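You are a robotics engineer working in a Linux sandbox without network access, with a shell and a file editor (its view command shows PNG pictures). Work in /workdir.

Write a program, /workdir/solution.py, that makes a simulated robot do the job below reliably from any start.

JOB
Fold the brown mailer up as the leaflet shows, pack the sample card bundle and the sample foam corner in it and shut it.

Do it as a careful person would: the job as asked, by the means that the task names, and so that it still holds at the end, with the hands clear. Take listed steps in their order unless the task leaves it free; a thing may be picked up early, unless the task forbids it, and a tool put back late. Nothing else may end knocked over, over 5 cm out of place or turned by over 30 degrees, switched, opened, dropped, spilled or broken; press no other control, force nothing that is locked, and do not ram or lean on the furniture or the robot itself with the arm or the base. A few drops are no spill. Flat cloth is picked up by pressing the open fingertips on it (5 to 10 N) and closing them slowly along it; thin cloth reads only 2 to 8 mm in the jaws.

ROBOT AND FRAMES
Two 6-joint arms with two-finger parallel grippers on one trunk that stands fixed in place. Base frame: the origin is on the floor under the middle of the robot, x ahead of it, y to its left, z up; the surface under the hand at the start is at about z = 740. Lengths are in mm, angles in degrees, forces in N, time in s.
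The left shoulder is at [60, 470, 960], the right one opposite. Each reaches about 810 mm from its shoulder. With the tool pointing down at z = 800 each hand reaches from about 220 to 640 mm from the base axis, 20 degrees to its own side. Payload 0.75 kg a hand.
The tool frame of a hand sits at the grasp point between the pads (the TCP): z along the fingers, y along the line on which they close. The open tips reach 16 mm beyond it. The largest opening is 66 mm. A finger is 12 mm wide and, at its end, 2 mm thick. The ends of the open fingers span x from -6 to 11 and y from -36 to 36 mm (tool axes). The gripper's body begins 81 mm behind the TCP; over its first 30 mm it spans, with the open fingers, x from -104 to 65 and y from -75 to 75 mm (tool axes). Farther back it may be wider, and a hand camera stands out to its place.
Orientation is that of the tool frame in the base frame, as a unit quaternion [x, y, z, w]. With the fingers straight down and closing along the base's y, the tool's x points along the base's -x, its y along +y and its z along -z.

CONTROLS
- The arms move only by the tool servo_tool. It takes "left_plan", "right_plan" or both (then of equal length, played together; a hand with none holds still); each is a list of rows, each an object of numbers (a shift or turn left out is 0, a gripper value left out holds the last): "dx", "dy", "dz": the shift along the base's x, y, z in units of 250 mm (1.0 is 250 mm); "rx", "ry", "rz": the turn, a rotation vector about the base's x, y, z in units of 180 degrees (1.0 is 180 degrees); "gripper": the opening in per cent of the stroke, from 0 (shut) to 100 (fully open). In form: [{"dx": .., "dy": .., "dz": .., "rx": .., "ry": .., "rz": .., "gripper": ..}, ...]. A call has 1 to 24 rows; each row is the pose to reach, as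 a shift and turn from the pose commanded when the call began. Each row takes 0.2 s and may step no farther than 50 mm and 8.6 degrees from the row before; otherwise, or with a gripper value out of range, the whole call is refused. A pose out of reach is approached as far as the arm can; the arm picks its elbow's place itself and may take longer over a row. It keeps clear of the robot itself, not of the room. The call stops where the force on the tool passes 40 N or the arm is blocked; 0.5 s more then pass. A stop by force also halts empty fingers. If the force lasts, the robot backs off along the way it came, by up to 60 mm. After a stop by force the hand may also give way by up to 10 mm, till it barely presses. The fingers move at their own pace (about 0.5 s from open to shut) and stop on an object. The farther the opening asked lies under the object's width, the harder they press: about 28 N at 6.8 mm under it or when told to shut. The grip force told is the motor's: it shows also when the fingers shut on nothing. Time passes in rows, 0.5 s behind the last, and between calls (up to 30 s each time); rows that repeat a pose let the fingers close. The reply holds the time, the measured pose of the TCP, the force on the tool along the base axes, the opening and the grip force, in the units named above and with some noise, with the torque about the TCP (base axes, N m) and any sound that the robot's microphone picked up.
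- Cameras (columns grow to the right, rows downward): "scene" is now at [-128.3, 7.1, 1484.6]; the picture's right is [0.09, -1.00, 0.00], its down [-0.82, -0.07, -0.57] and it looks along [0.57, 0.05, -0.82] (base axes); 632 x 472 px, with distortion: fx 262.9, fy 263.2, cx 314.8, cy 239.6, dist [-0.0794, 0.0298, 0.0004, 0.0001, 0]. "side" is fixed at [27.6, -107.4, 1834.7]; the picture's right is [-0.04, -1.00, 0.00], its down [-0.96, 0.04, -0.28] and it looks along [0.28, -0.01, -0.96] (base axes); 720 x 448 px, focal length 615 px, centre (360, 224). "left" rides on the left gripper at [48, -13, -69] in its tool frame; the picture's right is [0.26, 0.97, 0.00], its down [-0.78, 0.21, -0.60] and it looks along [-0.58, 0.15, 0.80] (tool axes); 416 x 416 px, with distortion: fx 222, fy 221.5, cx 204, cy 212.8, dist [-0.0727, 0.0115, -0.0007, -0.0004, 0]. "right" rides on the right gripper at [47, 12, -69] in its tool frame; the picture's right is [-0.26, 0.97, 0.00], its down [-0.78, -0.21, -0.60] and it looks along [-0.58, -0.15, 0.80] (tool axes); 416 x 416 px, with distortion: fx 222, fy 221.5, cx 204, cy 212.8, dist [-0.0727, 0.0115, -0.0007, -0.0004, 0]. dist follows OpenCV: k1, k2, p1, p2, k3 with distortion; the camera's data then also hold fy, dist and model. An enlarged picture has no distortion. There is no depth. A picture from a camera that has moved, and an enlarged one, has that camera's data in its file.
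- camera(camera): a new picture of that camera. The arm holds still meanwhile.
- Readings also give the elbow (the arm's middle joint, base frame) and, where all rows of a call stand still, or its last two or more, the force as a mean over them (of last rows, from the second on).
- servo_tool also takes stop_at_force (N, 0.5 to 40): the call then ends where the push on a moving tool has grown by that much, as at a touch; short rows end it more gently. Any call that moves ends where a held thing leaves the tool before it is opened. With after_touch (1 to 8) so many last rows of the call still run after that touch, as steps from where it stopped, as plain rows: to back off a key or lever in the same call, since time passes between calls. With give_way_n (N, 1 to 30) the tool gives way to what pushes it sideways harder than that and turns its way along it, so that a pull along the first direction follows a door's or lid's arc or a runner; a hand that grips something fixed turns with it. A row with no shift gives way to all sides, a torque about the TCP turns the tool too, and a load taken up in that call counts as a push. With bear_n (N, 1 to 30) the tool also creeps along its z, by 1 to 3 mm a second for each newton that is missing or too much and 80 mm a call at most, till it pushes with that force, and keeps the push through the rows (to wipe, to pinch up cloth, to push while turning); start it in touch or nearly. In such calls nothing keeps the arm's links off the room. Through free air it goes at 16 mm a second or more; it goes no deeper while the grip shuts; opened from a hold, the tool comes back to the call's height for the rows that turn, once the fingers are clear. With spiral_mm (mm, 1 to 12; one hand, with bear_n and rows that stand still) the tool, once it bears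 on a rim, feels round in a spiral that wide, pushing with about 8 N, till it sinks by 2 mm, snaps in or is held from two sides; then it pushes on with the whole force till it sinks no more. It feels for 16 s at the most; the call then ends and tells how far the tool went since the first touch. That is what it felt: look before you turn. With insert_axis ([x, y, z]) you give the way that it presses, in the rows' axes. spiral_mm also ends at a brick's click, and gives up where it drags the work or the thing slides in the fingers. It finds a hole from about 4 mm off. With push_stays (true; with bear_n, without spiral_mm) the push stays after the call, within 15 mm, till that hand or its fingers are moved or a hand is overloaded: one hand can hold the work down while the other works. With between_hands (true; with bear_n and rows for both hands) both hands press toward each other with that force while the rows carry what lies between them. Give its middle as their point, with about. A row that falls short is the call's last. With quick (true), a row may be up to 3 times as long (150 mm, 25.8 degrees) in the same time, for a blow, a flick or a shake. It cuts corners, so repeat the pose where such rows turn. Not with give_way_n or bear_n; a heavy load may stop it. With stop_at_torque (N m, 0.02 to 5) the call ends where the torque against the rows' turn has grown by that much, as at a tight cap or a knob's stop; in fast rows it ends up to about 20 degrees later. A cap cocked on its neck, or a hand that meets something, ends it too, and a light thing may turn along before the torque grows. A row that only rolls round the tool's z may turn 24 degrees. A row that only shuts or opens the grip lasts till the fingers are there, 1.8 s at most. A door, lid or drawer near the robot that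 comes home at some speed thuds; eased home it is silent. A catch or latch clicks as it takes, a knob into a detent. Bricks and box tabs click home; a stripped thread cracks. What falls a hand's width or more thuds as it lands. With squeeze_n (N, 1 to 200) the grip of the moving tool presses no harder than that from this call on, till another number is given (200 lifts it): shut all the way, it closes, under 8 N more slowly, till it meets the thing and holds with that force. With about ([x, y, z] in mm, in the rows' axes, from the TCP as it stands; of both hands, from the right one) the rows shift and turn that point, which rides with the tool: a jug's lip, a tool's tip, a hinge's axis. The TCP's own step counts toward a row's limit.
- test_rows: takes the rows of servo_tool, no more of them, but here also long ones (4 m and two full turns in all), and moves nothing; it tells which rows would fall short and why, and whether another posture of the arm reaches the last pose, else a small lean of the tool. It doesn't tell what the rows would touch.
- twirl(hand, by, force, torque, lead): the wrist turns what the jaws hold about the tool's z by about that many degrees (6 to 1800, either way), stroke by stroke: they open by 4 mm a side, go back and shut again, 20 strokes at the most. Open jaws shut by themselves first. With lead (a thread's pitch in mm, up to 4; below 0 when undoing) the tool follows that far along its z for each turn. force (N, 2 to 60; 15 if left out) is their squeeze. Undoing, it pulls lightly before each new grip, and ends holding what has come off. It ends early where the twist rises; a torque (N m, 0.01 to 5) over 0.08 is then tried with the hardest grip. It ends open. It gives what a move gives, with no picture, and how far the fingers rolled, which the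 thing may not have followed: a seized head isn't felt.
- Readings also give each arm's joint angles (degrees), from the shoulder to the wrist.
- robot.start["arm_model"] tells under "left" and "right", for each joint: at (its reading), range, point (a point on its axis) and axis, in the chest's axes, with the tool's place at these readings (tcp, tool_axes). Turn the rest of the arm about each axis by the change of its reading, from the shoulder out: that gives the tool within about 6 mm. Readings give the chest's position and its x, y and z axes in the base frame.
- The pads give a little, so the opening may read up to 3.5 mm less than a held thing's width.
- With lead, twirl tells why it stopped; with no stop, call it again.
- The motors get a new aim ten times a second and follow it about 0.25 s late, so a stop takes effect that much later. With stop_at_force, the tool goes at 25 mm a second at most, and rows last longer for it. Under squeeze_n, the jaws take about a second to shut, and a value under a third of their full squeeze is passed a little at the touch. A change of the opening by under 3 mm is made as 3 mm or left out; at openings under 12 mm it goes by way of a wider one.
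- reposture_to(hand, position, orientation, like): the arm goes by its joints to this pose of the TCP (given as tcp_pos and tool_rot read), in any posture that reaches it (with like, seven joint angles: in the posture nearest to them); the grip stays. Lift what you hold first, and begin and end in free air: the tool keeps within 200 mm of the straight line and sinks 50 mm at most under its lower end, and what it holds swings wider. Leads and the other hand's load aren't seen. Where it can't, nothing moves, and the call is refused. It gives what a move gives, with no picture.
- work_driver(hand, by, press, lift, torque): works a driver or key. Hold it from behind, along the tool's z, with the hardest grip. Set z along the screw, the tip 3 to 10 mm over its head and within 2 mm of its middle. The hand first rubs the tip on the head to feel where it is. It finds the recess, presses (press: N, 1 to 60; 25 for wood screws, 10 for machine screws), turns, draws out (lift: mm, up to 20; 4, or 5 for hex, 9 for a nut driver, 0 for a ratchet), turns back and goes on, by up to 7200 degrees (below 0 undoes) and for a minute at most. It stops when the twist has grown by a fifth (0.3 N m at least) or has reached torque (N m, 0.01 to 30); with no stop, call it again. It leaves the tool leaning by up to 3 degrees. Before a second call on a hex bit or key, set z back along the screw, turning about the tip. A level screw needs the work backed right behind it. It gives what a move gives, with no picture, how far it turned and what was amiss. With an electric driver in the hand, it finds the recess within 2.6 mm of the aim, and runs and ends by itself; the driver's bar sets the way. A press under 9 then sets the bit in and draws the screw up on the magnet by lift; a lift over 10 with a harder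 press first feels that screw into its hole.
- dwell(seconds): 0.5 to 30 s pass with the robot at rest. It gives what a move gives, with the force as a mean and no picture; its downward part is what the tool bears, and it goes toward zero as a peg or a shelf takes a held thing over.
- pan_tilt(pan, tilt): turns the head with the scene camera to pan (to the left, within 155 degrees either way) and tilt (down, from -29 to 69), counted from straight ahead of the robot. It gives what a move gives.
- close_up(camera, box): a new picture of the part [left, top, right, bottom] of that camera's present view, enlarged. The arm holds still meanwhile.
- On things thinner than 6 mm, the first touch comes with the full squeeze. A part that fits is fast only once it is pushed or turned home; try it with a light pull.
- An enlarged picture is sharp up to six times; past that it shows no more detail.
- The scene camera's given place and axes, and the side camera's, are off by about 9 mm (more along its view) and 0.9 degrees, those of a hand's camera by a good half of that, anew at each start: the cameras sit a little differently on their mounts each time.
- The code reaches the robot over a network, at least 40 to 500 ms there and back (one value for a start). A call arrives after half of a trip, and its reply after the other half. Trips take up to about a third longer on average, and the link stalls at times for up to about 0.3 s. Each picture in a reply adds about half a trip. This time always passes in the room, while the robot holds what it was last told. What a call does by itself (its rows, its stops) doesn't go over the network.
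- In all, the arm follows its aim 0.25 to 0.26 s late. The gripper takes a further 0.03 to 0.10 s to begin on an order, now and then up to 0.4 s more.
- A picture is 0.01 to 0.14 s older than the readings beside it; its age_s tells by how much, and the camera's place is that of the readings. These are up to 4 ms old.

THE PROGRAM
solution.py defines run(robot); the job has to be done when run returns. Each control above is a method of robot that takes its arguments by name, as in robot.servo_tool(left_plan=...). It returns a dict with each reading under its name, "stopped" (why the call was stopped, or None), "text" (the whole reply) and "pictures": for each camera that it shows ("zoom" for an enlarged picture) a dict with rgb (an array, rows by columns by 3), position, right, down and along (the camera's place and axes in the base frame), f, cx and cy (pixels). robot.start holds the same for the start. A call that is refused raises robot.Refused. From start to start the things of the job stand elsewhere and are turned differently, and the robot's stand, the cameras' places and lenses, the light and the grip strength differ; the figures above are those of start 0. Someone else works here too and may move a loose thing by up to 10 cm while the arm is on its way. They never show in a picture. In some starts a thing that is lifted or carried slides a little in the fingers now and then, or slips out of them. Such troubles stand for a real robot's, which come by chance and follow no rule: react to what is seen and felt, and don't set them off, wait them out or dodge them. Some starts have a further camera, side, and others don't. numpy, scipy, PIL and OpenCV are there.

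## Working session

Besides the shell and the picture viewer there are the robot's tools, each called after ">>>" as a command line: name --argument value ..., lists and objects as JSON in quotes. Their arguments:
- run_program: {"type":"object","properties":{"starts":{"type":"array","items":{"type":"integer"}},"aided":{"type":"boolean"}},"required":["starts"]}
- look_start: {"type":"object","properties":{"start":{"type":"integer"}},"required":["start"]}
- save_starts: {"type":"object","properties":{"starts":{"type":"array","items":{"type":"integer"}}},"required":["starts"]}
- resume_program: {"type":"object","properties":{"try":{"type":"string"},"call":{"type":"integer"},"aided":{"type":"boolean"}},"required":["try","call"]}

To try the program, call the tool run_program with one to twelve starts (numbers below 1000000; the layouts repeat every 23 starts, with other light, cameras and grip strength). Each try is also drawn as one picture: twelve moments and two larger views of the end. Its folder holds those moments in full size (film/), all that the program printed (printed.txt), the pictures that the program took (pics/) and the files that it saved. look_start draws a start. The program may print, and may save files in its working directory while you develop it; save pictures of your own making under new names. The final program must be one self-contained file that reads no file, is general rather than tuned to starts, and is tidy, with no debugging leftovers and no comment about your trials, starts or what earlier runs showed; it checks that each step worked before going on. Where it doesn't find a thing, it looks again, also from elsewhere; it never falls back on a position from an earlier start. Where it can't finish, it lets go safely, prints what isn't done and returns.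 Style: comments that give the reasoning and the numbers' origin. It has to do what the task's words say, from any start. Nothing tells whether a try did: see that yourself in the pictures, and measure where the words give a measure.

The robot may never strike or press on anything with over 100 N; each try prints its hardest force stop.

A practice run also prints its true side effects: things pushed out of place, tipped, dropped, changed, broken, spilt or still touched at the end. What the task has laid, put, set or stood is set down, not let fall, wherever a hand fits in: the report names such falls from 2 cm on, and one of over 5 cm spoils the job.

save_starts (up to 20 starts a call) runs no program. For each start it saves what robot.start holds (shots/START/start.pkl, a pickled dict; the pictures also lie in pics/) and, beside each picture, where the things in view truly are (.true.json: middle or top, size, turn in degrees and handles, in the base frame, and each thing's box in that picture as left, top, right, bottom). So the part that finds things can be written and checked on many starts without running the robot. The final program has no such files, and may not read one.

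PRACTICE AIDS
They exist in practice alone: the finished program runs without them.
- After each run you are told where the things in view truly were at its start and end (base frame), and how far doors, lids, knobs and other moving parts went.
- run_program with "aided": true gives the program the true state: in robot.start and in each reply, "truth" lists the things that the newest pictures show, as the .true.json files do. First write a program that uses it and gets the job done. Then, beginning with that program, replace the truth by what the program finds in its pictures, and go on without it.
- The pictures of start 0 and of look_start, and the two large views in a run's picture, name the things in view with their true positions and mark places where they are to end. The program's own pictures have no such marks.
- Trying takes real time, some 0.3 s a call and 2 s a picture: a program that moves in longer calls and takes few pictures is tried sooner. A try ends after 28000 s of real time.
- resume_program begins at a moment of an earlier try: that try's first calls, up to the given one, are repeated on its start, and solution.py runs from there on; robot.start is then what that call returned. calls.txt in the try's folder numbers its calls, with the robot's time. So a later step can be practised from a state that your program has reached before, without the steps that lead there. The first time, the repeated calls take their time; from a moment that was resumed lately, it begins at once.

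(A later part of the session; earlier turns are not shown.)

```bash
cd /workdir; wc -l src/*.py; ls dev | head -100; ls runs | tail -10
```

```text
    57 src/a_geom.py
    87 src/b_model.py
   192 src/c_vision.py
   245 src/d_arm.py
   174 src/e_find.py
   163 src/f_cell.py
   122 src/g_hands.py
   435 src/h_fold.py
   224 src/i_pack.py
   240 src/j_job.py
  1939 total
__pycache__
an1.py
base.py
build.py
coll.py
crop.py
ctl.py
devjob.py
dry.py
ds.py
ed.py
go.py
h1.py
h2.py
h3.py
h4.py
h5.py
h6.py
h7.py
hs.py
kin.py
lagchk.py
lay.py
lay2.py
lib.py
ls.py
mk.sh
mv.py
n.sh
old_h_fold_1.txt
ov.py
q.py
rect.py
s1.py
s2.py
s3.py
s4.py
s5.py
see.py
show.py
sim.py
t1.py
t10.py
t2.py
t20.py
t21.py
t22.py
t23.py
t24.py
t25.py
t26.py
t27.py
t3.py
t30.py
t31.py
t32.py
t33.py
t34.py
t35.py
t36.py
t4.py
t40.py
t41.py
t42.py
t43.py
t44.py
t45.py
t46.py
t47.py
t48.py
t5.py
t6.py
t7.py
t8.py
t9.py
tops.py
vis.py
097_start2
098_start2
099_start2
100_start2
101_start2
102_start2
103_start5
104_start5
105_start5
106_start5
```

```bash
cd /workdir; cat src/j_job.py
```

```text
# ---------------------------------------------------------------- the job
class Job(Packer):
    def work_place(self, x, y, yaw, footholds):
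        """The place nearest to x, y at which the fingertips find the table under the given spots of the mailer."""
        def cost(place):
            short = 6 - depth_in(self.room.table, place.world([(*spot, 0) for spot in footholds])).min()
            return 20 * max(short, 0) + 2 * abs(place.x - x) + abs(place.y - y)

        return min((Mailer(x + dx, y + dy, yaw) for dx in range(0, 31, 10) for dy in range(-100, 1, 10)), key=cost)

    @staticmethod
    def swept(stations):
        """Points of the flat blank's outline as it is slid through some places."""
        corners = np.vstack([panel['outline'] for panel in PANELS.values()])
        corners = np.c_[corners, np.zeros(len(corners))]
        return np.vstack([a.toward(b, part).world(corners) for a, b in zip(stations, stations[1:]) for part in np.linspace(0.15, 1, 7)])

    def route(self, goal):
        """Places to slide the blank through so that its lid passes the leaflet."""
        start = self.mailer
        routes = [[goal]] + [[Mailer(start.x, y, yaw), goal] for y in (goal.y, goal.y + 45) for yaw in (start.yaw, goal.yaw)]
        return max(routes, key=lambda route: min(self.room.off_leaflet(self.swept([start] + route)), 10) - 2 * len(route))

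    def clear(self):
        for hand in HANDS:
            if self.arm[hand].push.any():
                self.let_go(hand)
        self.rest(*HANDS)

    def attempt(self, act):
        """Does a step, anew if the mailer was moved meanwhile, and takes the hands away."""
        for _ in range(3):
            try:
                act()
                return self.clear()
            except Moved:
                self.clear()
                self.look()
        raise Failed('the mailer does not stay where it is put')

    def crease(self, name, least, expected, place, act, tries=3):
        """Works a crease, with the mailer in its place, until it is seen to stay folded by at least so much."""
        while self.mailer.folds[name] < least:
            if tries == 0:
                raise Failed(f'the {name} panel does not stay folded')
            tries -= 1
            self.attempt(lambda: (self.place(place), act()))
            self.look(expected, [name])

    def loosen(self, name, least, most, hand, place, crease, outward, camera, span):
        """Lifts a flat panel toward most degrees, again and again, until it stays off the table by least."""
        def act():
            self.first_lift(hand, self.grip_at(crease, outward, camera), span, min(54, most - max(self.mailer.folds[name], 0)))

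        self.crease(name, least, {name: least + 5}, place, act, 6)

    def make_space(self):
        self.for_back = self.work_place(338, 112, -65, [(60, -120), (-150, 178)])
        self.for_front = self.work_place(395, 10, -90, [(-232, -26), (232, -26), (-125, -95), (125, -95)])
        self.for_box = self.work_place(345, self.for_front.y, -90, [(-235, 0), (235, 0)])
        self.for_ears = Mailer(self.for_box.x - 7, self.for_box.y, -94)
        route = self.route(self.for_back)
        lying = self.swept([self.mailer] + route)
        later = self.swept([self.for_back, self.for_front, self.for_box])
        for name in PACKING:
            self.put_aside(name, np.vstack([lying, later[later[:, 0] < 540]]))
        self.look()
        for place in self.route(self.for_back)[:-1]:
            self.place(place, 25)

    def raise_back_wall(self):
        def act():
            self.hold('right', (75, -41), aim([-0.75, 0, -1], [0, -1, 0]), 20)
            if self.mailer.folds['back'] < 16:
                self.hook_lid()
            self.fold_back()

        # The front wall's first lift needs the room that the lid will take.
        self.loosen('front', 22, 68, 'left', self.for_back, (60, -HALF_Y), (0, -1), [-1, 0, 0], 63)
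        self.loosen('left wing', 10, 45, 'left', self.for_back, (-82, 178), (-1, 0), [0, 1, 0], 56)
        self.crease('back', 44, {'back': 58}, self.for_back, act)

    def raise_front_wall(self):
        def act():
            self.hold('right', (76, 20), aim([-0.75, 0.05, -1], [1, 0, 0]), 19)
            if self.mailer.folds['front'] > 42 or self.raise_front('left'):
                self.overfold_front('left')

        # So do the first lifts of the inner walls need the room that the ears will take.
        for hand, s in SIDE.items():
            self.loosen(f'{hand} inner', 14, 60, hand, self.for_front, (s * 163.1, -26), (s, 0), [0, -1, 0], 63)
        self.crease('front', 72, {'front': 84, 'left front ear': -30, 'right front ear': -30}, self.for_front, act)

    def fold_ears(self):
        beside_left = ((-75, 30), aim([0.75, 0, -1], [-0.87, -0.5, 0]))
        for hand, wall, place, fold, holder in (
                ('left', 'front', self.for_front, self.fold_front_ear, ((66, 5), aim([-0.7, 0, -1], [1, 0, 0]))),
                ('right', 'front', self.for_front, self.fold_front_ear, beside_left),
                ('right', 'back', self.for_ears, self.fold_back_ear, beside_left),
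                ('left', 'back', self.for_ears, self.fold_back_ear, ((20, 0), aim([-0.2, 0, -1], [-1, 0, 0])))):
            ear = f'{hand} {wall} ear'
            self.crease(ear, 68, {ear: 86}, place, lambda: (self.hold(OTHER[hand], *holder, 20), fold(hand)))

    def nudge_front(self):
        """Stands the front wall upright, so that its ear lies inside the side wall's reach."""
        R = aim([-0.2, 0.3, -1], [0, -1, 0])
        self.swing(right=self.way([55, -90, 120], R, 0))
        self.go('right', self.way([55, -88, 48], R))
        self.touch('right', self.way([55, -60, 48], R, push=(0, 3, 0)))
        self.touch('right', self.way([55, -88, 48], R))
        self.go('right', self.way([70, -90, 130], R))

    def build_right(self):
        self.clamp_ear('left')
        self.nudge_front()
        self.roll_side('right')
        self.shift('left', 0 * UP, 30)
        self.shift('left', [0, -25, 110])

    def build_left(self):
        self.hold('right', (46, 2), aim([-0.22, 0.28, -1], [0, 1, 0]), 24)
        if self.mailer.folds['left outer'] < 20:
            self.raise_side('left')
        self.roll_side('left')
        self.shift('right', [4, 0, 14], step=6, free=False)
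        self.shift('right', [25, -15, 75])
        self.shift('right', [60, -40, 20])

    def build_side(self, hand, roll):
        outer, top, inner = (f'{hand} {part}' for part in ('outer', 'top', 'inner'))
        upright = dict.fromkeys((outer, top, inner, 'front', 'back', f'{hand} front ear', f'{hand} back ear'), 90)

        def act():
            # Under a wall that has sprung back there is no room for a finger to slide the mailer by.
            self.place(self.for_front, 12 if self.mailer.folds[top] < 20 else 40)
            roll()
            self.seat_side(hand)
            self.shift(hand, 0 * UP, OPEN)
            self.shift(hand, [0, -20, 90])

        for _ in range(3):
            back = self.mailer.folds['back']
            self.attempt(act)
            self.look(upright, [outer, f'{hand} wing'])
            if self.mailer.folds[outer] > 78:
                # The tabs have caught; a push on the middle of the wall takes them right home.
                self.attempt(lambda: self.hold_wall(hand, -10, 24))
                return self.look(upright)
            self.look({top: 39, inner: 71, 'back': back}, [outer, 'back'])
        raise Failed(f'the {hand} wall is not locked')

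    def build_right_side(self):
        def act():
            self.hold('left', (-12, 0), aim([0.22, 0, -1], [1, -0.2, 0]), 22)
            self.raise_side('right')

        self.crease('right outer', 20, {'right outer': 34}, self.for_front, act)
        self.look({}, ['back'])
        self.build_side('right', self.build_right)

    def pack_both(self):
        self.place(self.for_box)
        self.make_room(self.pack('card bundle'))
        self.lift_off('left')
        self.pack('foam corner')
        self.lift_off('right')
        self.look()

    def crease_lid(self):
        def right_wing():
            self.hold_wall('left', -20, 20)
            self.pinch_wing('right')
            self.release_wing('right')

        def left_wing_and_flap():
            self.hold_wall('right', -20, 20)
            self.pinch_wing('left')
            self.touch('left', Way(*self.arm['left'].pose(), 0, -7 * UP))
            self.let_go('right')
            self.fold_flap('right')
            self.rest('right')
            self.release_wing('left')

        self.crease('right wing', 80, {'right wing': 93}, self.for_box, right_wing)
        self.crease('flap', 48, {'left wing': 95, 'flap': 64}, self.for_box, left_wing_and_flap)

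    def is_shut(self):
        """Shut, the top is one evenly lit plane, and nothing brown stands out beyond the box's outline."""
        view = self.look({'lid': 90, 'flap': 90})
        top = np.stack(np.broadcast_arrays(np.arange(-70, 71, 2), np.arange(-46, 47, 4)[:, None], 66), -1)
        rows = np.percentile(sample(view.bright, view.project(self.mailer.world(top))), 80, axis=1)      # passes over the print
        _, pixels, across, outline = seen_edges(view, self.mailer)
        around = sample(view.brown, (pixels + 9 * view.scale(self.mailer) * across)[outline, None])
        self.say('shut?', rows.min() / rows.max(), (around > 0.08).mean())
        return rows.min() > 0.85 * rows.max() and (around > 0.08).mean() < 0.06

    def shut(self):
        for _ in range(3):
            self.attempt(lambda: (self.place(self.for_box), self.hold_edge('left', -10, 18), self.shut_lid('right')))
            if self.is_shut():
                return
            self.look({'lid': 45, 'flap': 70}, ['lid', 'flap'])
            self.mailer.folds['lid'] = min(self.mailer.folds['lid'], 50)
        raise Failed('the lid is not shut')

    def steps(self):
        return [('cal', 'finding the mailer', self.prepare),
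                ('space', 'making room', self.make_space),
                ('back', 'raising the back wall', self.raise_back_wall),
                ('front', 'raising the front wall', self.raise_front_wall),
                ('ears', 'folding the ears in', self.fold_ears),
                ('right', 'locking the right wall', self.build_right_side),
                ('left', 'locking the left wall', lambda: self.build_side('left', self.build_left)),
                ('packed', 'packing the card bundle and the foam corner', self.pack_both),
                ('wings', 'folding the wings and the flap in', self.crease_lid),
                ('shut', 'shutting the lid', self.shut)]

    def back_off(self):
        """Lets go without dropping anything and takes the hands up and away, as far as that can be done."""
        for hand in HANDS:
            with contextlib.suppress(Failed, self.robot.Refused):
                if self.mailer:
                    self.shift(hand, 0 * UP, OPEN, free=False, squeeze_n=200)
                    self.shift(hand, max(130 - self.where(hand)[2], 0) * UP, free=False, step=15)
                self.reposture(hand, REST[hand], DOWN)


def run(robot):
    job = Job(robot)
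    steps = job.steps()
    for number, (_, _, step) in enumerate(steps):
        try:
            step()
        except (Failed, robot.Refused) as reason:
            job.back_off()
            print(f'Stopped: {reason}. Not done:', ', '.join(title for _, title, _ in steps[number:]) + '.')
            return
    print('The mailer is folded, packed and shut.')
```

```bash
cd /workdir; cat src/h_fold.py
```

```text
# ---------------------------------------------------------------- folding
def flank(hand):
    """The hand leaning so far outward that the finger's flank, not its end, bears on a double wall."""
    return aim([-1.3 * SIDE[hand], 0.1, -1], [0, -1, 0])


class Folder(Hands):
    def handles(self, goal):
        """For each hand a spot and an orientation to slide the mailer by: easy here and at the goal, and far apart."""
        folds, ends, options = self.mailer.folds, (self.mailer, goal), {}
        for hand, s in SIDE.items():
            leaning = [aim([0.1, 0.45 * s, -1], camera) for camera in ([0, -s, 0], [-1, 0, 0])]
            choices = [((s * x, y, 5), R) for x, y, creases in (
                (30, 15, []), (70, 15, [f'{hand} front ear', f'{hand} back ear']), (125, -15, [f'{hand} outer']), (125, 35, [f'{hand} outer']),
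                (195, 0, [f'{hand} outer', f'{hand} inner']), (115, 85, ['back']), (60, 88, ['back']), (55, 170, ['back']))
                if all(abs(folds[name]) < 8 for name in creases) for R in leaning]
            if folds[f'{hand} inner'] + folds[f'{hand} top'] > 160:
                choices = [((s * 75, -24, 65), self.mailer.axes @ flank(hand))]
            options[hand] = [(self.comfort(hand, [self.handle_way(m, *choice, -10) for m in ends], ends), choice) for choice in choices]

        def merit(pair):
            (left_margin, left), (right_margin, right) = pair
            apart = min((m.world(left[0]) - m.world(right[0]))[1] for m in ends)
            margins = np.array([left_margin, right_margin, (apart - 120) / 2])
            return (np.minimum(margins, 10) + 2 * np.minimum(margins, 0)).sum() + 0.04 * min(apart, 260)

        return [choice for _, choice in max(itertools.product(*options.values()), key=merit)]

    def handle_way(self, mailer, spot, R, lift=0, push=(0, 0, 0)):
        """A hand on a double wall turns with the mailer; a fingertip on a flat panel need not."""
        if spot[2] > 5:
            R = yawed(mailer.yaw - self.mailer.yaw) @ R
        return Way(mailer.world(spot) + lift * UP - R @ TIP, R, 0, push)

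    def drag(self, goal):
        """Slides the mailer toward a place with both hands, turning it by 40 degrees at most."""
        start = self.mailer
        goal = start.toward(goal, min(1, 40 / max(abs(wrap(goal.yaw - start.yaw)), 1)))
        handles = dict(zip(HANDS, self.handles(goal)))
        self.say('drag', *[h[0] for h in handles.values()])

        def at(hand, mailer, lift=0, push=(0, 0, 0)):
            return self.handle_way(mailer, *handles[hand], lift, push)

        self.swing(**{hand: at(hand, start, 105) for hand in HANDS})
        self.move({hand: [at(hand, start, 11)] for hand in HANDS})
        for hand in HANDS:
            self.press(hand, at(hand, start, 0, -13 * UP))
        along = {hand: at(hand, goal).p - at(hand, start).p for hand in HANDS}
        parts = np.linspace(0, 1, 2 + int(max(map(np.linalg.norm, along.values())) / 9))[1:]
        # The soft arms are led by the 3 N that the sliding takes.
        push = {hand: 3 * way / max(np.linalg.norm(way), 15) - 13 * UP for hand, way in along.items()}
        self.move({hand: [at(hand, start.toward(goal, part), 0, push[hand]) for part in parts] for hand in HANDS}, free=False)
        for hand in HANDS:
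            self.shift(hand, 15 * UP, step=6, free=False)
        self.move({hand: [at(hand, goal, 105)] for hand in HANDS})
        self.rest(*HANDS)
        self.mailer = goal
        self.look()

    def place(self, goal, within=12):
        """Slides the mailer until it is near a place; a pull that left it short is made so much longer the next time."""
        target = goal
        for _ in range(6):
            if self.mailer.off(goal) < within:
                return
            if self.mailer.off(goal) < 20 and self.mailer.off(target) < 20:
                target = Mailer(goal.x + (target.x - self.mailer.x) / 2, goal.y + (target.y - self.mailer.y) / 2, goal.yaw)
            self.drag(target)
        if self.mailer.off(goal) > 2 * within:
            raise Failed('the mailer could not be slid into place')

    def grip_at(self, crease, outward, camera):
        """Poses with one fingertip at a crease and the hand tilted away from the other finger."""
        crease, outward = np.array([*crease, 4.0]), np.array([*outward, 0.0])

        def grip(tilt, opening, width=None, inset=0, lift=0, force=0):
            R = rot(np.cross(outward, UP), tilt) @ aim(-UP, camera)
            return self.way(crease - inset * outward + lift * UP, R, opening, finger(R, -outward, width or opening), -force * UP)

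        return grip

    def land(self, hand, grip, inset, force, clear=0.8):
        """Stands the inner fingertip on its spot with the outer one just off the table; returns that tilt.

        The board is 3 mm thick, which is less than 3 degrees across the open hand, so the level is found by touch.
        """
        inward = self.mailer.axes.T @ (grip(0, OPEN, inset=1).p - grip(0, OPEN).p)
        spot = self.mailer.local(grip(0, OPEN, inset=inset).p + grip(0, OPEN).R @ TIP) + OPEN / 2 * inward

        def tips():
            R = self.arm[hand].pose()[1]
            return [self.where(hand, finger(R, self.mailer.axes @ inward * s, OPEN)) for s in (1, -1)]

        self.swing(**{hand: grip(-2, OPEN, inset=inset, lift=100)})
        self.settle(hand, grip(2, OPEN, inset=inset, lift=12))
        self.press(hand, grip(2, OPEN, inset=inset, force=14))
        board = tips()[0]
        self.touch(hand, grip(-6, OPEN, inset=inset, force=9))
        wanted = np.degrees((tips()[1][2] - board[2]) / OPEN) + clear
        level, miss = wanted, (spot - board) @ inward
        for _ in range(3):
            self.arm[hand].trim = self.arm[hand].trim + self.mailer.axes @ inward * miss
            self.touch(hand, grip(level + 1, OPEN, inset=inset, lift=8))
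            self.press(hand, grip(level, OPEN, inset=inset, force=force))
            inner, outer = tips()
            miss, tilt = (spot - inner) @ inward, np.degrees((outer[2] - inner[2]) / OPEN)
            self.say('landed', inner - spot, tilt, self.reply[hand + '_wrist_torque'], self.arm[hand].force)
            level += wanted - tilt
            if abs(miss) < 1.8:
                break
        return level

    def first_lift(self, hand, grip, span, tilt, force=21):
        """Bites a flat panel between its crease and its free edge, span mm away, and tilts it up.

        Only the friction of the inner fingertip holds against the squeeze, so that is limited to 0.6 of the push.
        """
        level, shut = self.land(hand, grip, 1, force), span - 14
        self.touch(hand, *[grip(level, shut, (OPEN + span) / 2, inset=1, force=force)] * 2, steady=True, squeeze_n=0.6 * force)
        held = self.arm[hand].width
        self.say('bitten', held, self.reply[hand + '_grip_force'], self.arm[hand].force)
        if held > span - 11:
            self.touch(hand, grip(tilt, shut, held, force=0.75 * force), turn=6)
            self.say('tilted', self.arm[hand].width, self.reply[hand + '_grip_force'], self.arm[hand].force)
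            # Leaning by over 40 degrees, a fingertip catches in the board and would carry it off.
            self.touch(hand, grip(25, shut, held, force=12), turn=6)
        self.shift(hand, 0 * UP, OPEN, free=False, squeeze_n=200)
        self.shift(hand, 10 * UP, free=False)
        self.go(hand, grip(25, OPEN, lift=110))

    def side_way(self, hand, u, z, lean, opening, outer=False, Y=-12, push=(0, 0, 0), lift=0):
        """A pose for a side wall: the inner (or outer) fingertip u mm out from the middle, the hand leaning outward."""
        s = SIDE[hand]
        R = aim([-s * np.tan(np.radians(lean)), 0.08, -1], [0, 1, 0])
        return self.way([s * u, Y, z], R, opening, finger(R, [s if outer else -s, 0, 0], opening), push)

    def raise_side(self, hand):
        def at(radius, angle, opening=OPEN):
            return self.side_way(hand, HALF_X + radius * np.cos(np.radians(angle)), radius * np.sin(np.radians(angle)), 44, opening, True, Y=0)

        self.swing(**{hand: at(175, 31, 40)})
        self.go(hand, at(145, 8, 40))
        self.touch(hand, at(138, 2, 40), at(79, 3, 40), step=9)
        self.note('under')
        for part in ((at(70, 15, 40), at(58, 28, 46)), (at(52, 45, 60),), (at(52, 62), at(54, 76))):
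            self.touch(hand, *part, step=6)
            self.note('raised')
        self.touch(hand, at(60, 50), at(110, 28), step=14)
        self.go(hand, at(175, 36), at(205, 46))

    def roll_side(self, hand):
        s = SIDE[hand]

        def at(u, z, lean, opening, force=0):
            R = aim([-s * np.tan(np.radians(lean)), 0.22, -1], [0, 1, 0])
            return self.way([s * u, 10, z], R, opening, finger(R, [-s, 0, 0], opening), -force * UP)

        if self.mailer.folds[f'{hand} top'] < 20:
            start = (200, 76, 1)
            over = ((160, 85, 3), (107, 92, 7), (90, 88, 10), (74, 81, 10), (63, 72, 10), (60, 60, 10))
        else:
            # A wall that has sprung back lies like a roof; the outer finger has to pass under its ridge.
            start = (125, 88, 35)
            over = ((90, 88, 35), (62, 85, 35), (60, 72, 25), (60, 60, 15))
        self.swing(**{hand: at(start[0], 170, start[2], OPEN)})
        self.go(hand, at(*start, OPEN))
        self.touch(hand, *[at(*place, OPEN) for place in over], at(60, 58, 10, 44), step=5, turn=3)
        self.note('roll 60')
        self.touch(hand, at(61, 51, 8, 39), at(66, 46, 5, 33), at(74, 45, 2, 24), at(80, 46, 0, 17), at(86, 47, 0, 6, 2),
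                   *[at(89, 47, 0, 0, 5)] * 3, step=5, turn=3)
        self.note('roll 89')

    def seat_side(self, hand):
        """While one hand squeezes the double wall, the other presses its ridge down until the tabs click."""
        s, other = SIDE[hand], OTHER[hand]
        for _ in range(6):
            if self.arm[hand].width > 9:
                self.wait(1)
        middle = self.where(hand)
        lean, turn = np.radians([70, 35])
        fingers = [s * np.sin(lean) * np.cos(turn), np.sin(lean) * np.sin(turn), -np.cos(lean)]
        R = rot(fingers, 12 * s) @ aim(fingers, -UP)

        def at(back, lift, force=0):
            return self.way([middle[0] + 7 * s, middle[1] - 48, 75 + lift] - back * R[:, 2], R, 0, push=-force * UP)

        self.reposture(other, at(120, 30).p, at(120, 30).R, -1)
        self.go(other, at(50, 10), at(0, 9), step=20)
        self.note('over')
        clicks = self.clicks
        self.press(other, at(0, 0, 8))
        self.touch(other, at(0, -1, 26))
        p, grip = self.arm[hand].pose(self.arm[hand].wanted)
        self.touch(hand, *[Way(p, grip, 0, -7 * UP)] * 3, squeeze_n=9)
        self.foot(hand, 'eased')
        for force in (29, 32, 35, 38):
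            if self.clicks > clicks or self.arm[other].force[2] > 36 or not self.touch(other, at(0, -2, force)):
                break
            self.foot(hand, 'pressed %d' % force)
        for squeeze in (5, 3):
            if self.clicks == clicks:
                self.touch(hand, *[Way(p, grip, 0, -10 * UP)] * 3, squeeze_n=squeeze)
                self.foot(hand, 'eased %d' % squeeze)
        self.touch(hand, *[Way(p, grip, 20)] * 3, squeeze_n=200)
        self.foot(hand, 'opened')
        self.shift(other, 7 * UP, step=6, free=False)
        self.go(other, at(50, 6), at(120, 30))
        self.reposture(other, REST[other], DOWN)

    def hook_lid(self):
        """One finger slides under the lifted wing and raises the lid far enough for the hand to get behind it."""
        def at(X, angle, lean=44, height=1.5):
            a = np.radians(angle)
            R = rot([1, 0, 0], 0.4 * angle) @ aim([np.tan(np.radians(lean)), 0, -1], [0, 1, 0])
            return self.way([X, HALF_Y + 122 * np.cos(a), height + 122 * np.sin(a)], R, 40, finger(R, [-1, 0, 0], 40))

        self.swing(left=at(-200, 0, height=100))
        self.go('left', at(-160, 0, height=14))
        self.touch('left', at(-150, 0), at(-108, 0), step=9)
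        self.note('under')
        self.touch('left', at(-98, 8, 48), at(-92, 20, 55), at(-90, 35, 60), at(-90, 57, 60), step=9)
        self.note('hooked')
        self.touch('left', at(-92, 32, 60), at(-125, 12, 52), step=14)
        self.go('left', at(-190, 14, 52), at(-220, 14, 52, 70))

    def fold_back(self):
        def at(angle, radius, back, X=-56, force=0):
            a = np.radians(angle)
            return self.way([X, HALF_Y + radius * np.cos(a), 1.5 + radius * np.sin(a)], aim(-np.array(back), -UP), 0,
                            push=force * np.array([0, -np.sin(a), np.cos(a)]))

        low, flat, steep = (-0.75, 0.38, 0.55), (-0.85, 0.45, 0.28), (-0.65, 0.55, 0.52)
        self.swing(left=at(29, 220, low, -150))
        self.go('left', at(8, 190, low, -115))
        self.touch('left', at(8.3, 177, low, -66), step=10)
        self.note('in')
        self.touch('left', at(20, 172, flat), at(33, 150, flat), at(45, 110, flat, force=1), at(58, 82, flat, force=1),
                   at(70, 68, flat, -50, 2), step=12)
        self.note('70')
        self.touch('left', at(85, 55, steep, -25, 3), at(100, 52, steep, -5, 4), at(114, 50, steep, 0, 6), at(128, 50, steep, 0, 10))
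        self.note('over')
        self.touch('left', at(110, 51, steep, 0), at(85, 55, steep, -20), at(52, 60, steep), step=12)
        self.go('left', at(45, 150, steep, -200))

    def raise_front(self, hand):
        """Shuts the hand over the lifted wall, whose edge rides up the outer finger; True if it did."""
        grip = self.grip_at((SIDE[hand] * 48, -HALF_Y), (0, -1), [SIDE[hand], 0, 0])
        self.swing(**{hand: grip(-1, OPEN, inset=3, lift=110)})
        self.settle(hand, grip(-1, OPEN, inset=3, lift=45))
        self.press(hand, grip(-1, OPEN, inset=3, force=10))
        self.touch(hand, *[grip(-1, w, inset=3, force=10) for w in (58, 50, 40, 30, 20, 12)])
        self.note('shut %.0f' % self.reply[hand + '_grip_force'])
        stood = self.arm[hand].width < 25
        if stood:
            self.touch(hand, grip(15, 12, inset=3, force=10))
        self.touch(hand, grip(0, 60, inset=6, lift=8), step=10)
        self.go(hand, grip(0, 60, inset=6, lift=100))
        return stood

    def overfold_front(self, hand):
        s = SIDE[hand]
        R = aim([-0.1 * s, 0.28, -1], [s, 0, 0])

        def at(angle, radius=50, force=0):
            a = np.radians(angle)
            return self.way([35 * s, -HALF_Y - radius * np.cos(a), 1.5 + radius * np.sin(a)], R, 0, push=force * np.array([0, np.sin(a), np.cos(a)]))

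        self.swing(**{hand: at(60, 140)})
        self.go(hand, at(50, 100), at(29, 64))
        self.touch(hand, at(33, 54), at(45, 42, 1), at(70, 42, 1), at(100, 47, 3), at(130, force=5), step=8)
        self.note('130')
        self.touch(hand, at(143, force=13), at(154, force=24), step=3)
        self.note('152')
        self.touch(hand, at(140), at(110), at(80), at(60), step=14)
        self.go(hand, at(70, 140))

    def fold_front_ear(self, hand):
        """Sweeps the ear round with the inner face of one finger, low down, until it lies against the wall."""
        s = SIDE[hand]

        def at(angle, radius=40, z=10, opening=34):
            a, roll = np.radians([angle, np.clip(angle, -30, 90)])
            ahead = np.array([-s * np.sin(roll), np.cos(roll), 0])
            lean = np.interp(angle, [45, 95, 150], [-0.14, 0, 0.42])
            R = aim([0, -lean, -1], [s * np.cos(roll), np.sin(roll), 0])
            return self.way([s * (90 + radius * np.cos(a)), radius * np.sin(a) - HALF_Y, z], R, opening, finger(R, -ahead, opening))

        self.swing(**{hand: at(-62, 42, 110, 50)})
        self.go(hand, at(-62, 42, 14, 50), step=20)
        self.touch(hand, *[at(a) for a in (-30, 0, 30, 60)], step=7, turn=7)
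        self.note('60')
        self.touch(hand, *[at(a) for a in (90, 115, 140)], step=7, turn=7)
        self.note('140')
        self.touch(hand, at(160, 42), at(182, 42))
        self.note('174')
        self.touch(hand, at(145), at(115), at(90), at(65), step=12, turn=8)
        self.go(hand, at(65, 40, 110))

    def fold_back_ear(self, hand):
        s = SIDE[hand]

        def at(angle, radius=42, up=18, lift=0):
            lean = np.interp(angle, [90, 160], [0, 1])
            R = aim([-s * (0.8 - 0.45 * lean), 0.12 * lean, -1], [s, 0, 0])
            return self.way(self.mailer.but({f'{hand} back ear': angle}).on(f'{hand} back ear', s * (90 + radius), HALF_Y + up) + lift * UP, R, 0)

        def point(X, Y, z):
            return self.way([s * X, Y, z], aim([-s * 0.8, 0, -1], [s, 0, 0]), 0)

        self.swing(**{hand: point(230, 92, 110)})
        self.go(hand, point(175, 92, 14))
        self.touch(hand, point(134, 90, 10), step=10)
        self.touch(hand, *[at(a, 44, 12) for a in (0, 25, 50)])
        self.note('50')
        self.touch(hand, *[at(a) for a in (75, 100, 125)])
        self.note('125')
        self.touch(hand, at(150))
        self.note('150')
        self.touch(hand, at(115), at(90), at(60, 50), step=12, turn=8)
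        self.go(hand, at(45, 75, lift=85))

    def clamp_ear(self, hand):
        """Grips a back ear and presses it down on the base: that stands the back wall upright and pins the mailer."""
        s, ear = SIDE[hand], f'{hand} back ear'
        now = self.mailer.folds['back']

        def at(wall, opening, lift=0, force=0):
            point = self.mailer.but({'back': wall, ear: 90}).on(ear, s * 123, HALF_Y + 22)
            R = aim([0, np.interp(wall, [55, 90], [0.05, 0.27]), -1], [0, 1, 0])
            return self.way(point + lift * UP, R, opening, push=-force * UP)

        self.swing(**{hand: at(now, 50, 90)})
        self.go(hand, at(now, 50), step=20)
        self.touch(hand, at(now, 0), at(now, 0), at(now, 0), steady=True)
        self.note('gripped')
        self.touch(hand, *[at(wall, 0, force=force) for wall, force in zip(np.linspace(now, 92, 4)[1:], (3, 6, 14))])
        self.note('clamped')

    def hold_edge(self, hand, Y, force):
        """Bears on a double wall's outer edge with the flank lying flat, clear of the lid and its wings."""
        s = SIDE[hand]
        self.hold(hand, (s * 89, Y, 68), aim([-2.45 * s, 0, -1], [0, -1, 0]), force)

    def hold_wall(self, hand, Y, force):
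        """Bears on a double wall with the finger's flank; its thin end would cut into the narrow top strip."""
        s = SIDE[hand]
        self.hold(hand, (s * 75, Y, 65), flank(hand), force)

    def wing_way(self, hand, angle, radius, opening, z=104, force=0):
        """The front fingertip on a circle round the wing's crease, which moves forward as the lid gives."""
        s, a = SIDE[hand], np.radians(angle)
        R = aim([-1.8 * s, 0, -1], [s, 0, 0])
        Y = HALF_Y - np.interp(angle, [0, 30, 60, 100], [0, 6, 6, 0]) - radius * np.sin(a)
        return self.way([s * (82 + radius * np.cos(a)), Y, z], R, opening, finger(R, [0, -1, 0], opening), -force * UP)

    def pinch_wing(self, hand):
        """One finger sweeps the wing round while the other stays behind the lid; then they pinch the two flat."""
        def at(*place):
            return self.wing_way(hand, *place)

        self.swing(**{hand: at(-10, 130, 0, 200)})
        self.go(hand, at(-20, 75, 0, 130), at(-28, 42, 0))
        self.follow(hand, at(0, 38, 0), at(25, 38, 22), at(45, 38, 36), at(65, 38, 48), at(85, 38, 54), at(108, 38, 54), at(132, 38, 48))
        self.note('132')
        self.arm[hand].trim = self.arm[hand].trim / 2
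        self.touch(hand, at(155, 37, 26), *[at(175, 37, 0)] * 3, step=9)
        self.shift(hand, 0 * UP, free=False)
        self.note('pinched')

    def release_wing(self, hand):
        def at(*place):
            return self.wing_way(hand, *place)

        self.arm[hand].trim = np.zeros(3)
        self.touch(hand, at(172, 37, 12), at(150, 40, 32), at(120, 48, 60), at(85, 56, 66), step=14)
        self.go(hand, at(30, 110, 66, 170))

    @staticmethod
    def lid_spot(hand, lid, flap, reach):
        """The place on the outside of the flap (reach > 0) or of the lid (reach < 0), counted from their crease."""
        a, b = np.radians([lid, lid + flap * (reach > 0)])
        return np.array([SIDE[hand] * 15, HALF_Y - 109.5 * np.sin(a) - reach * np.sin(b) + 1.5 * np.cos(b),
                         64.4 + 109.5 * np.cos(a) + reach * np.cos(b) + 1.5 * np.sin(b)])

    def lid_way(self, hand, point, lean, opening, front=True, force=0):
        """The front (or back) fingertip at a point; high up the hand leans toward its shoulder to stay in reach."""
        s = SIDE[hand]
        R = aim([-s * np.interp(point[2], [90, 160], [0.2, 0.6]), np.tan(np.radians(lean)), -1], [s, 0, 0])
        return self.way(point, R, opening, finger(R, [0, -1 if front else 1, 0], opening), -force * UP)

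    def fold_flap(self, hand):
        def at(flap, reach=42, lean=0):
            return self.lid_way(hand, self.lid_spot(hand, 3, flap, reach), lean, 0)

        self.swing(**{hand: at(0, 85)})
        self.go(hand, at(-20, 75), at(-28, 46), step=25)
        self.follow(hand, *[at(flap) for flap in (0, 25, 50, 75)])
        self.note('75')
        self.follow(hand, at(97, 40, 5), at(118, 40, 12))
        self.note('118')
        self.arm[hand].trim = np.zeros(3)
        self.touch(hand, at(90), at(60, 46), step=14)
        self.go(hand, at(45, 90))

    def shut_lid(self, hand):
        """The front finger bends the flap and leads the lid down; the back finger then cradles the lid against it."""
        def spot(*place):
            return self.lid_spot(hand, *place)

        def at(*place):
            return self.lid_way(hand, *place)

        def cradle(lid, flap, reach, back):
            point = spot(lid, flap, reach)
            gap = spot(lid, flap, -back) - point
            return at(point, np.degrees(np.arctan2(gap[2], gap[1])), min(np.linalg.norm(gap), OPEN))

        lid, flap = self.mailer.folds['lid'], self.mailer.folds['flap']
        self.swing(**{hand: at(spot(lid, flap, 42) + 55 * UP, -5, 54)})
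        self.go(hand, at(spot(lid, flap - 15, 48), -8, 54), step=25)
        self.follow(hand, at(spot(lid + 3, 85, 40), -10, 54), at(spot(lid + 2, 104, 40), -12, 49))
        self.note('0/104')
        self.follow(hand, cradle(lid + 4, 112, 39, 30), cradle(max(lid + 4, 22), 113, 38, 33))
        self.note('22/113')
        self.follow(hand, cradle(36, 115, 38, 40), cradle(50, 118, 38, 48))
        self.note('50/118')
        self.follow(hand, cradle(58, 118, 36, 48), cradle(67, 112, 28, 48))
        self.note('67/112')
        self.touch(hand, at(spot(72, 0, -42), 0, OPEN, False, 2), at(spot(80, 0, -40), -5, OPEN, False, 4))
        self.note('80')
        self.touch(hand, at(spot(90, 0, -38), -5, OPEN, False, 12))
        self.note('90')
        self.touch(hand, at(spot(90, 0, -38) + 25 * UP, -5, OPEN, False))
        self.go(hand, at(spot(90, 0, -38) + 110 * UP, -5, OPEN, False))
```

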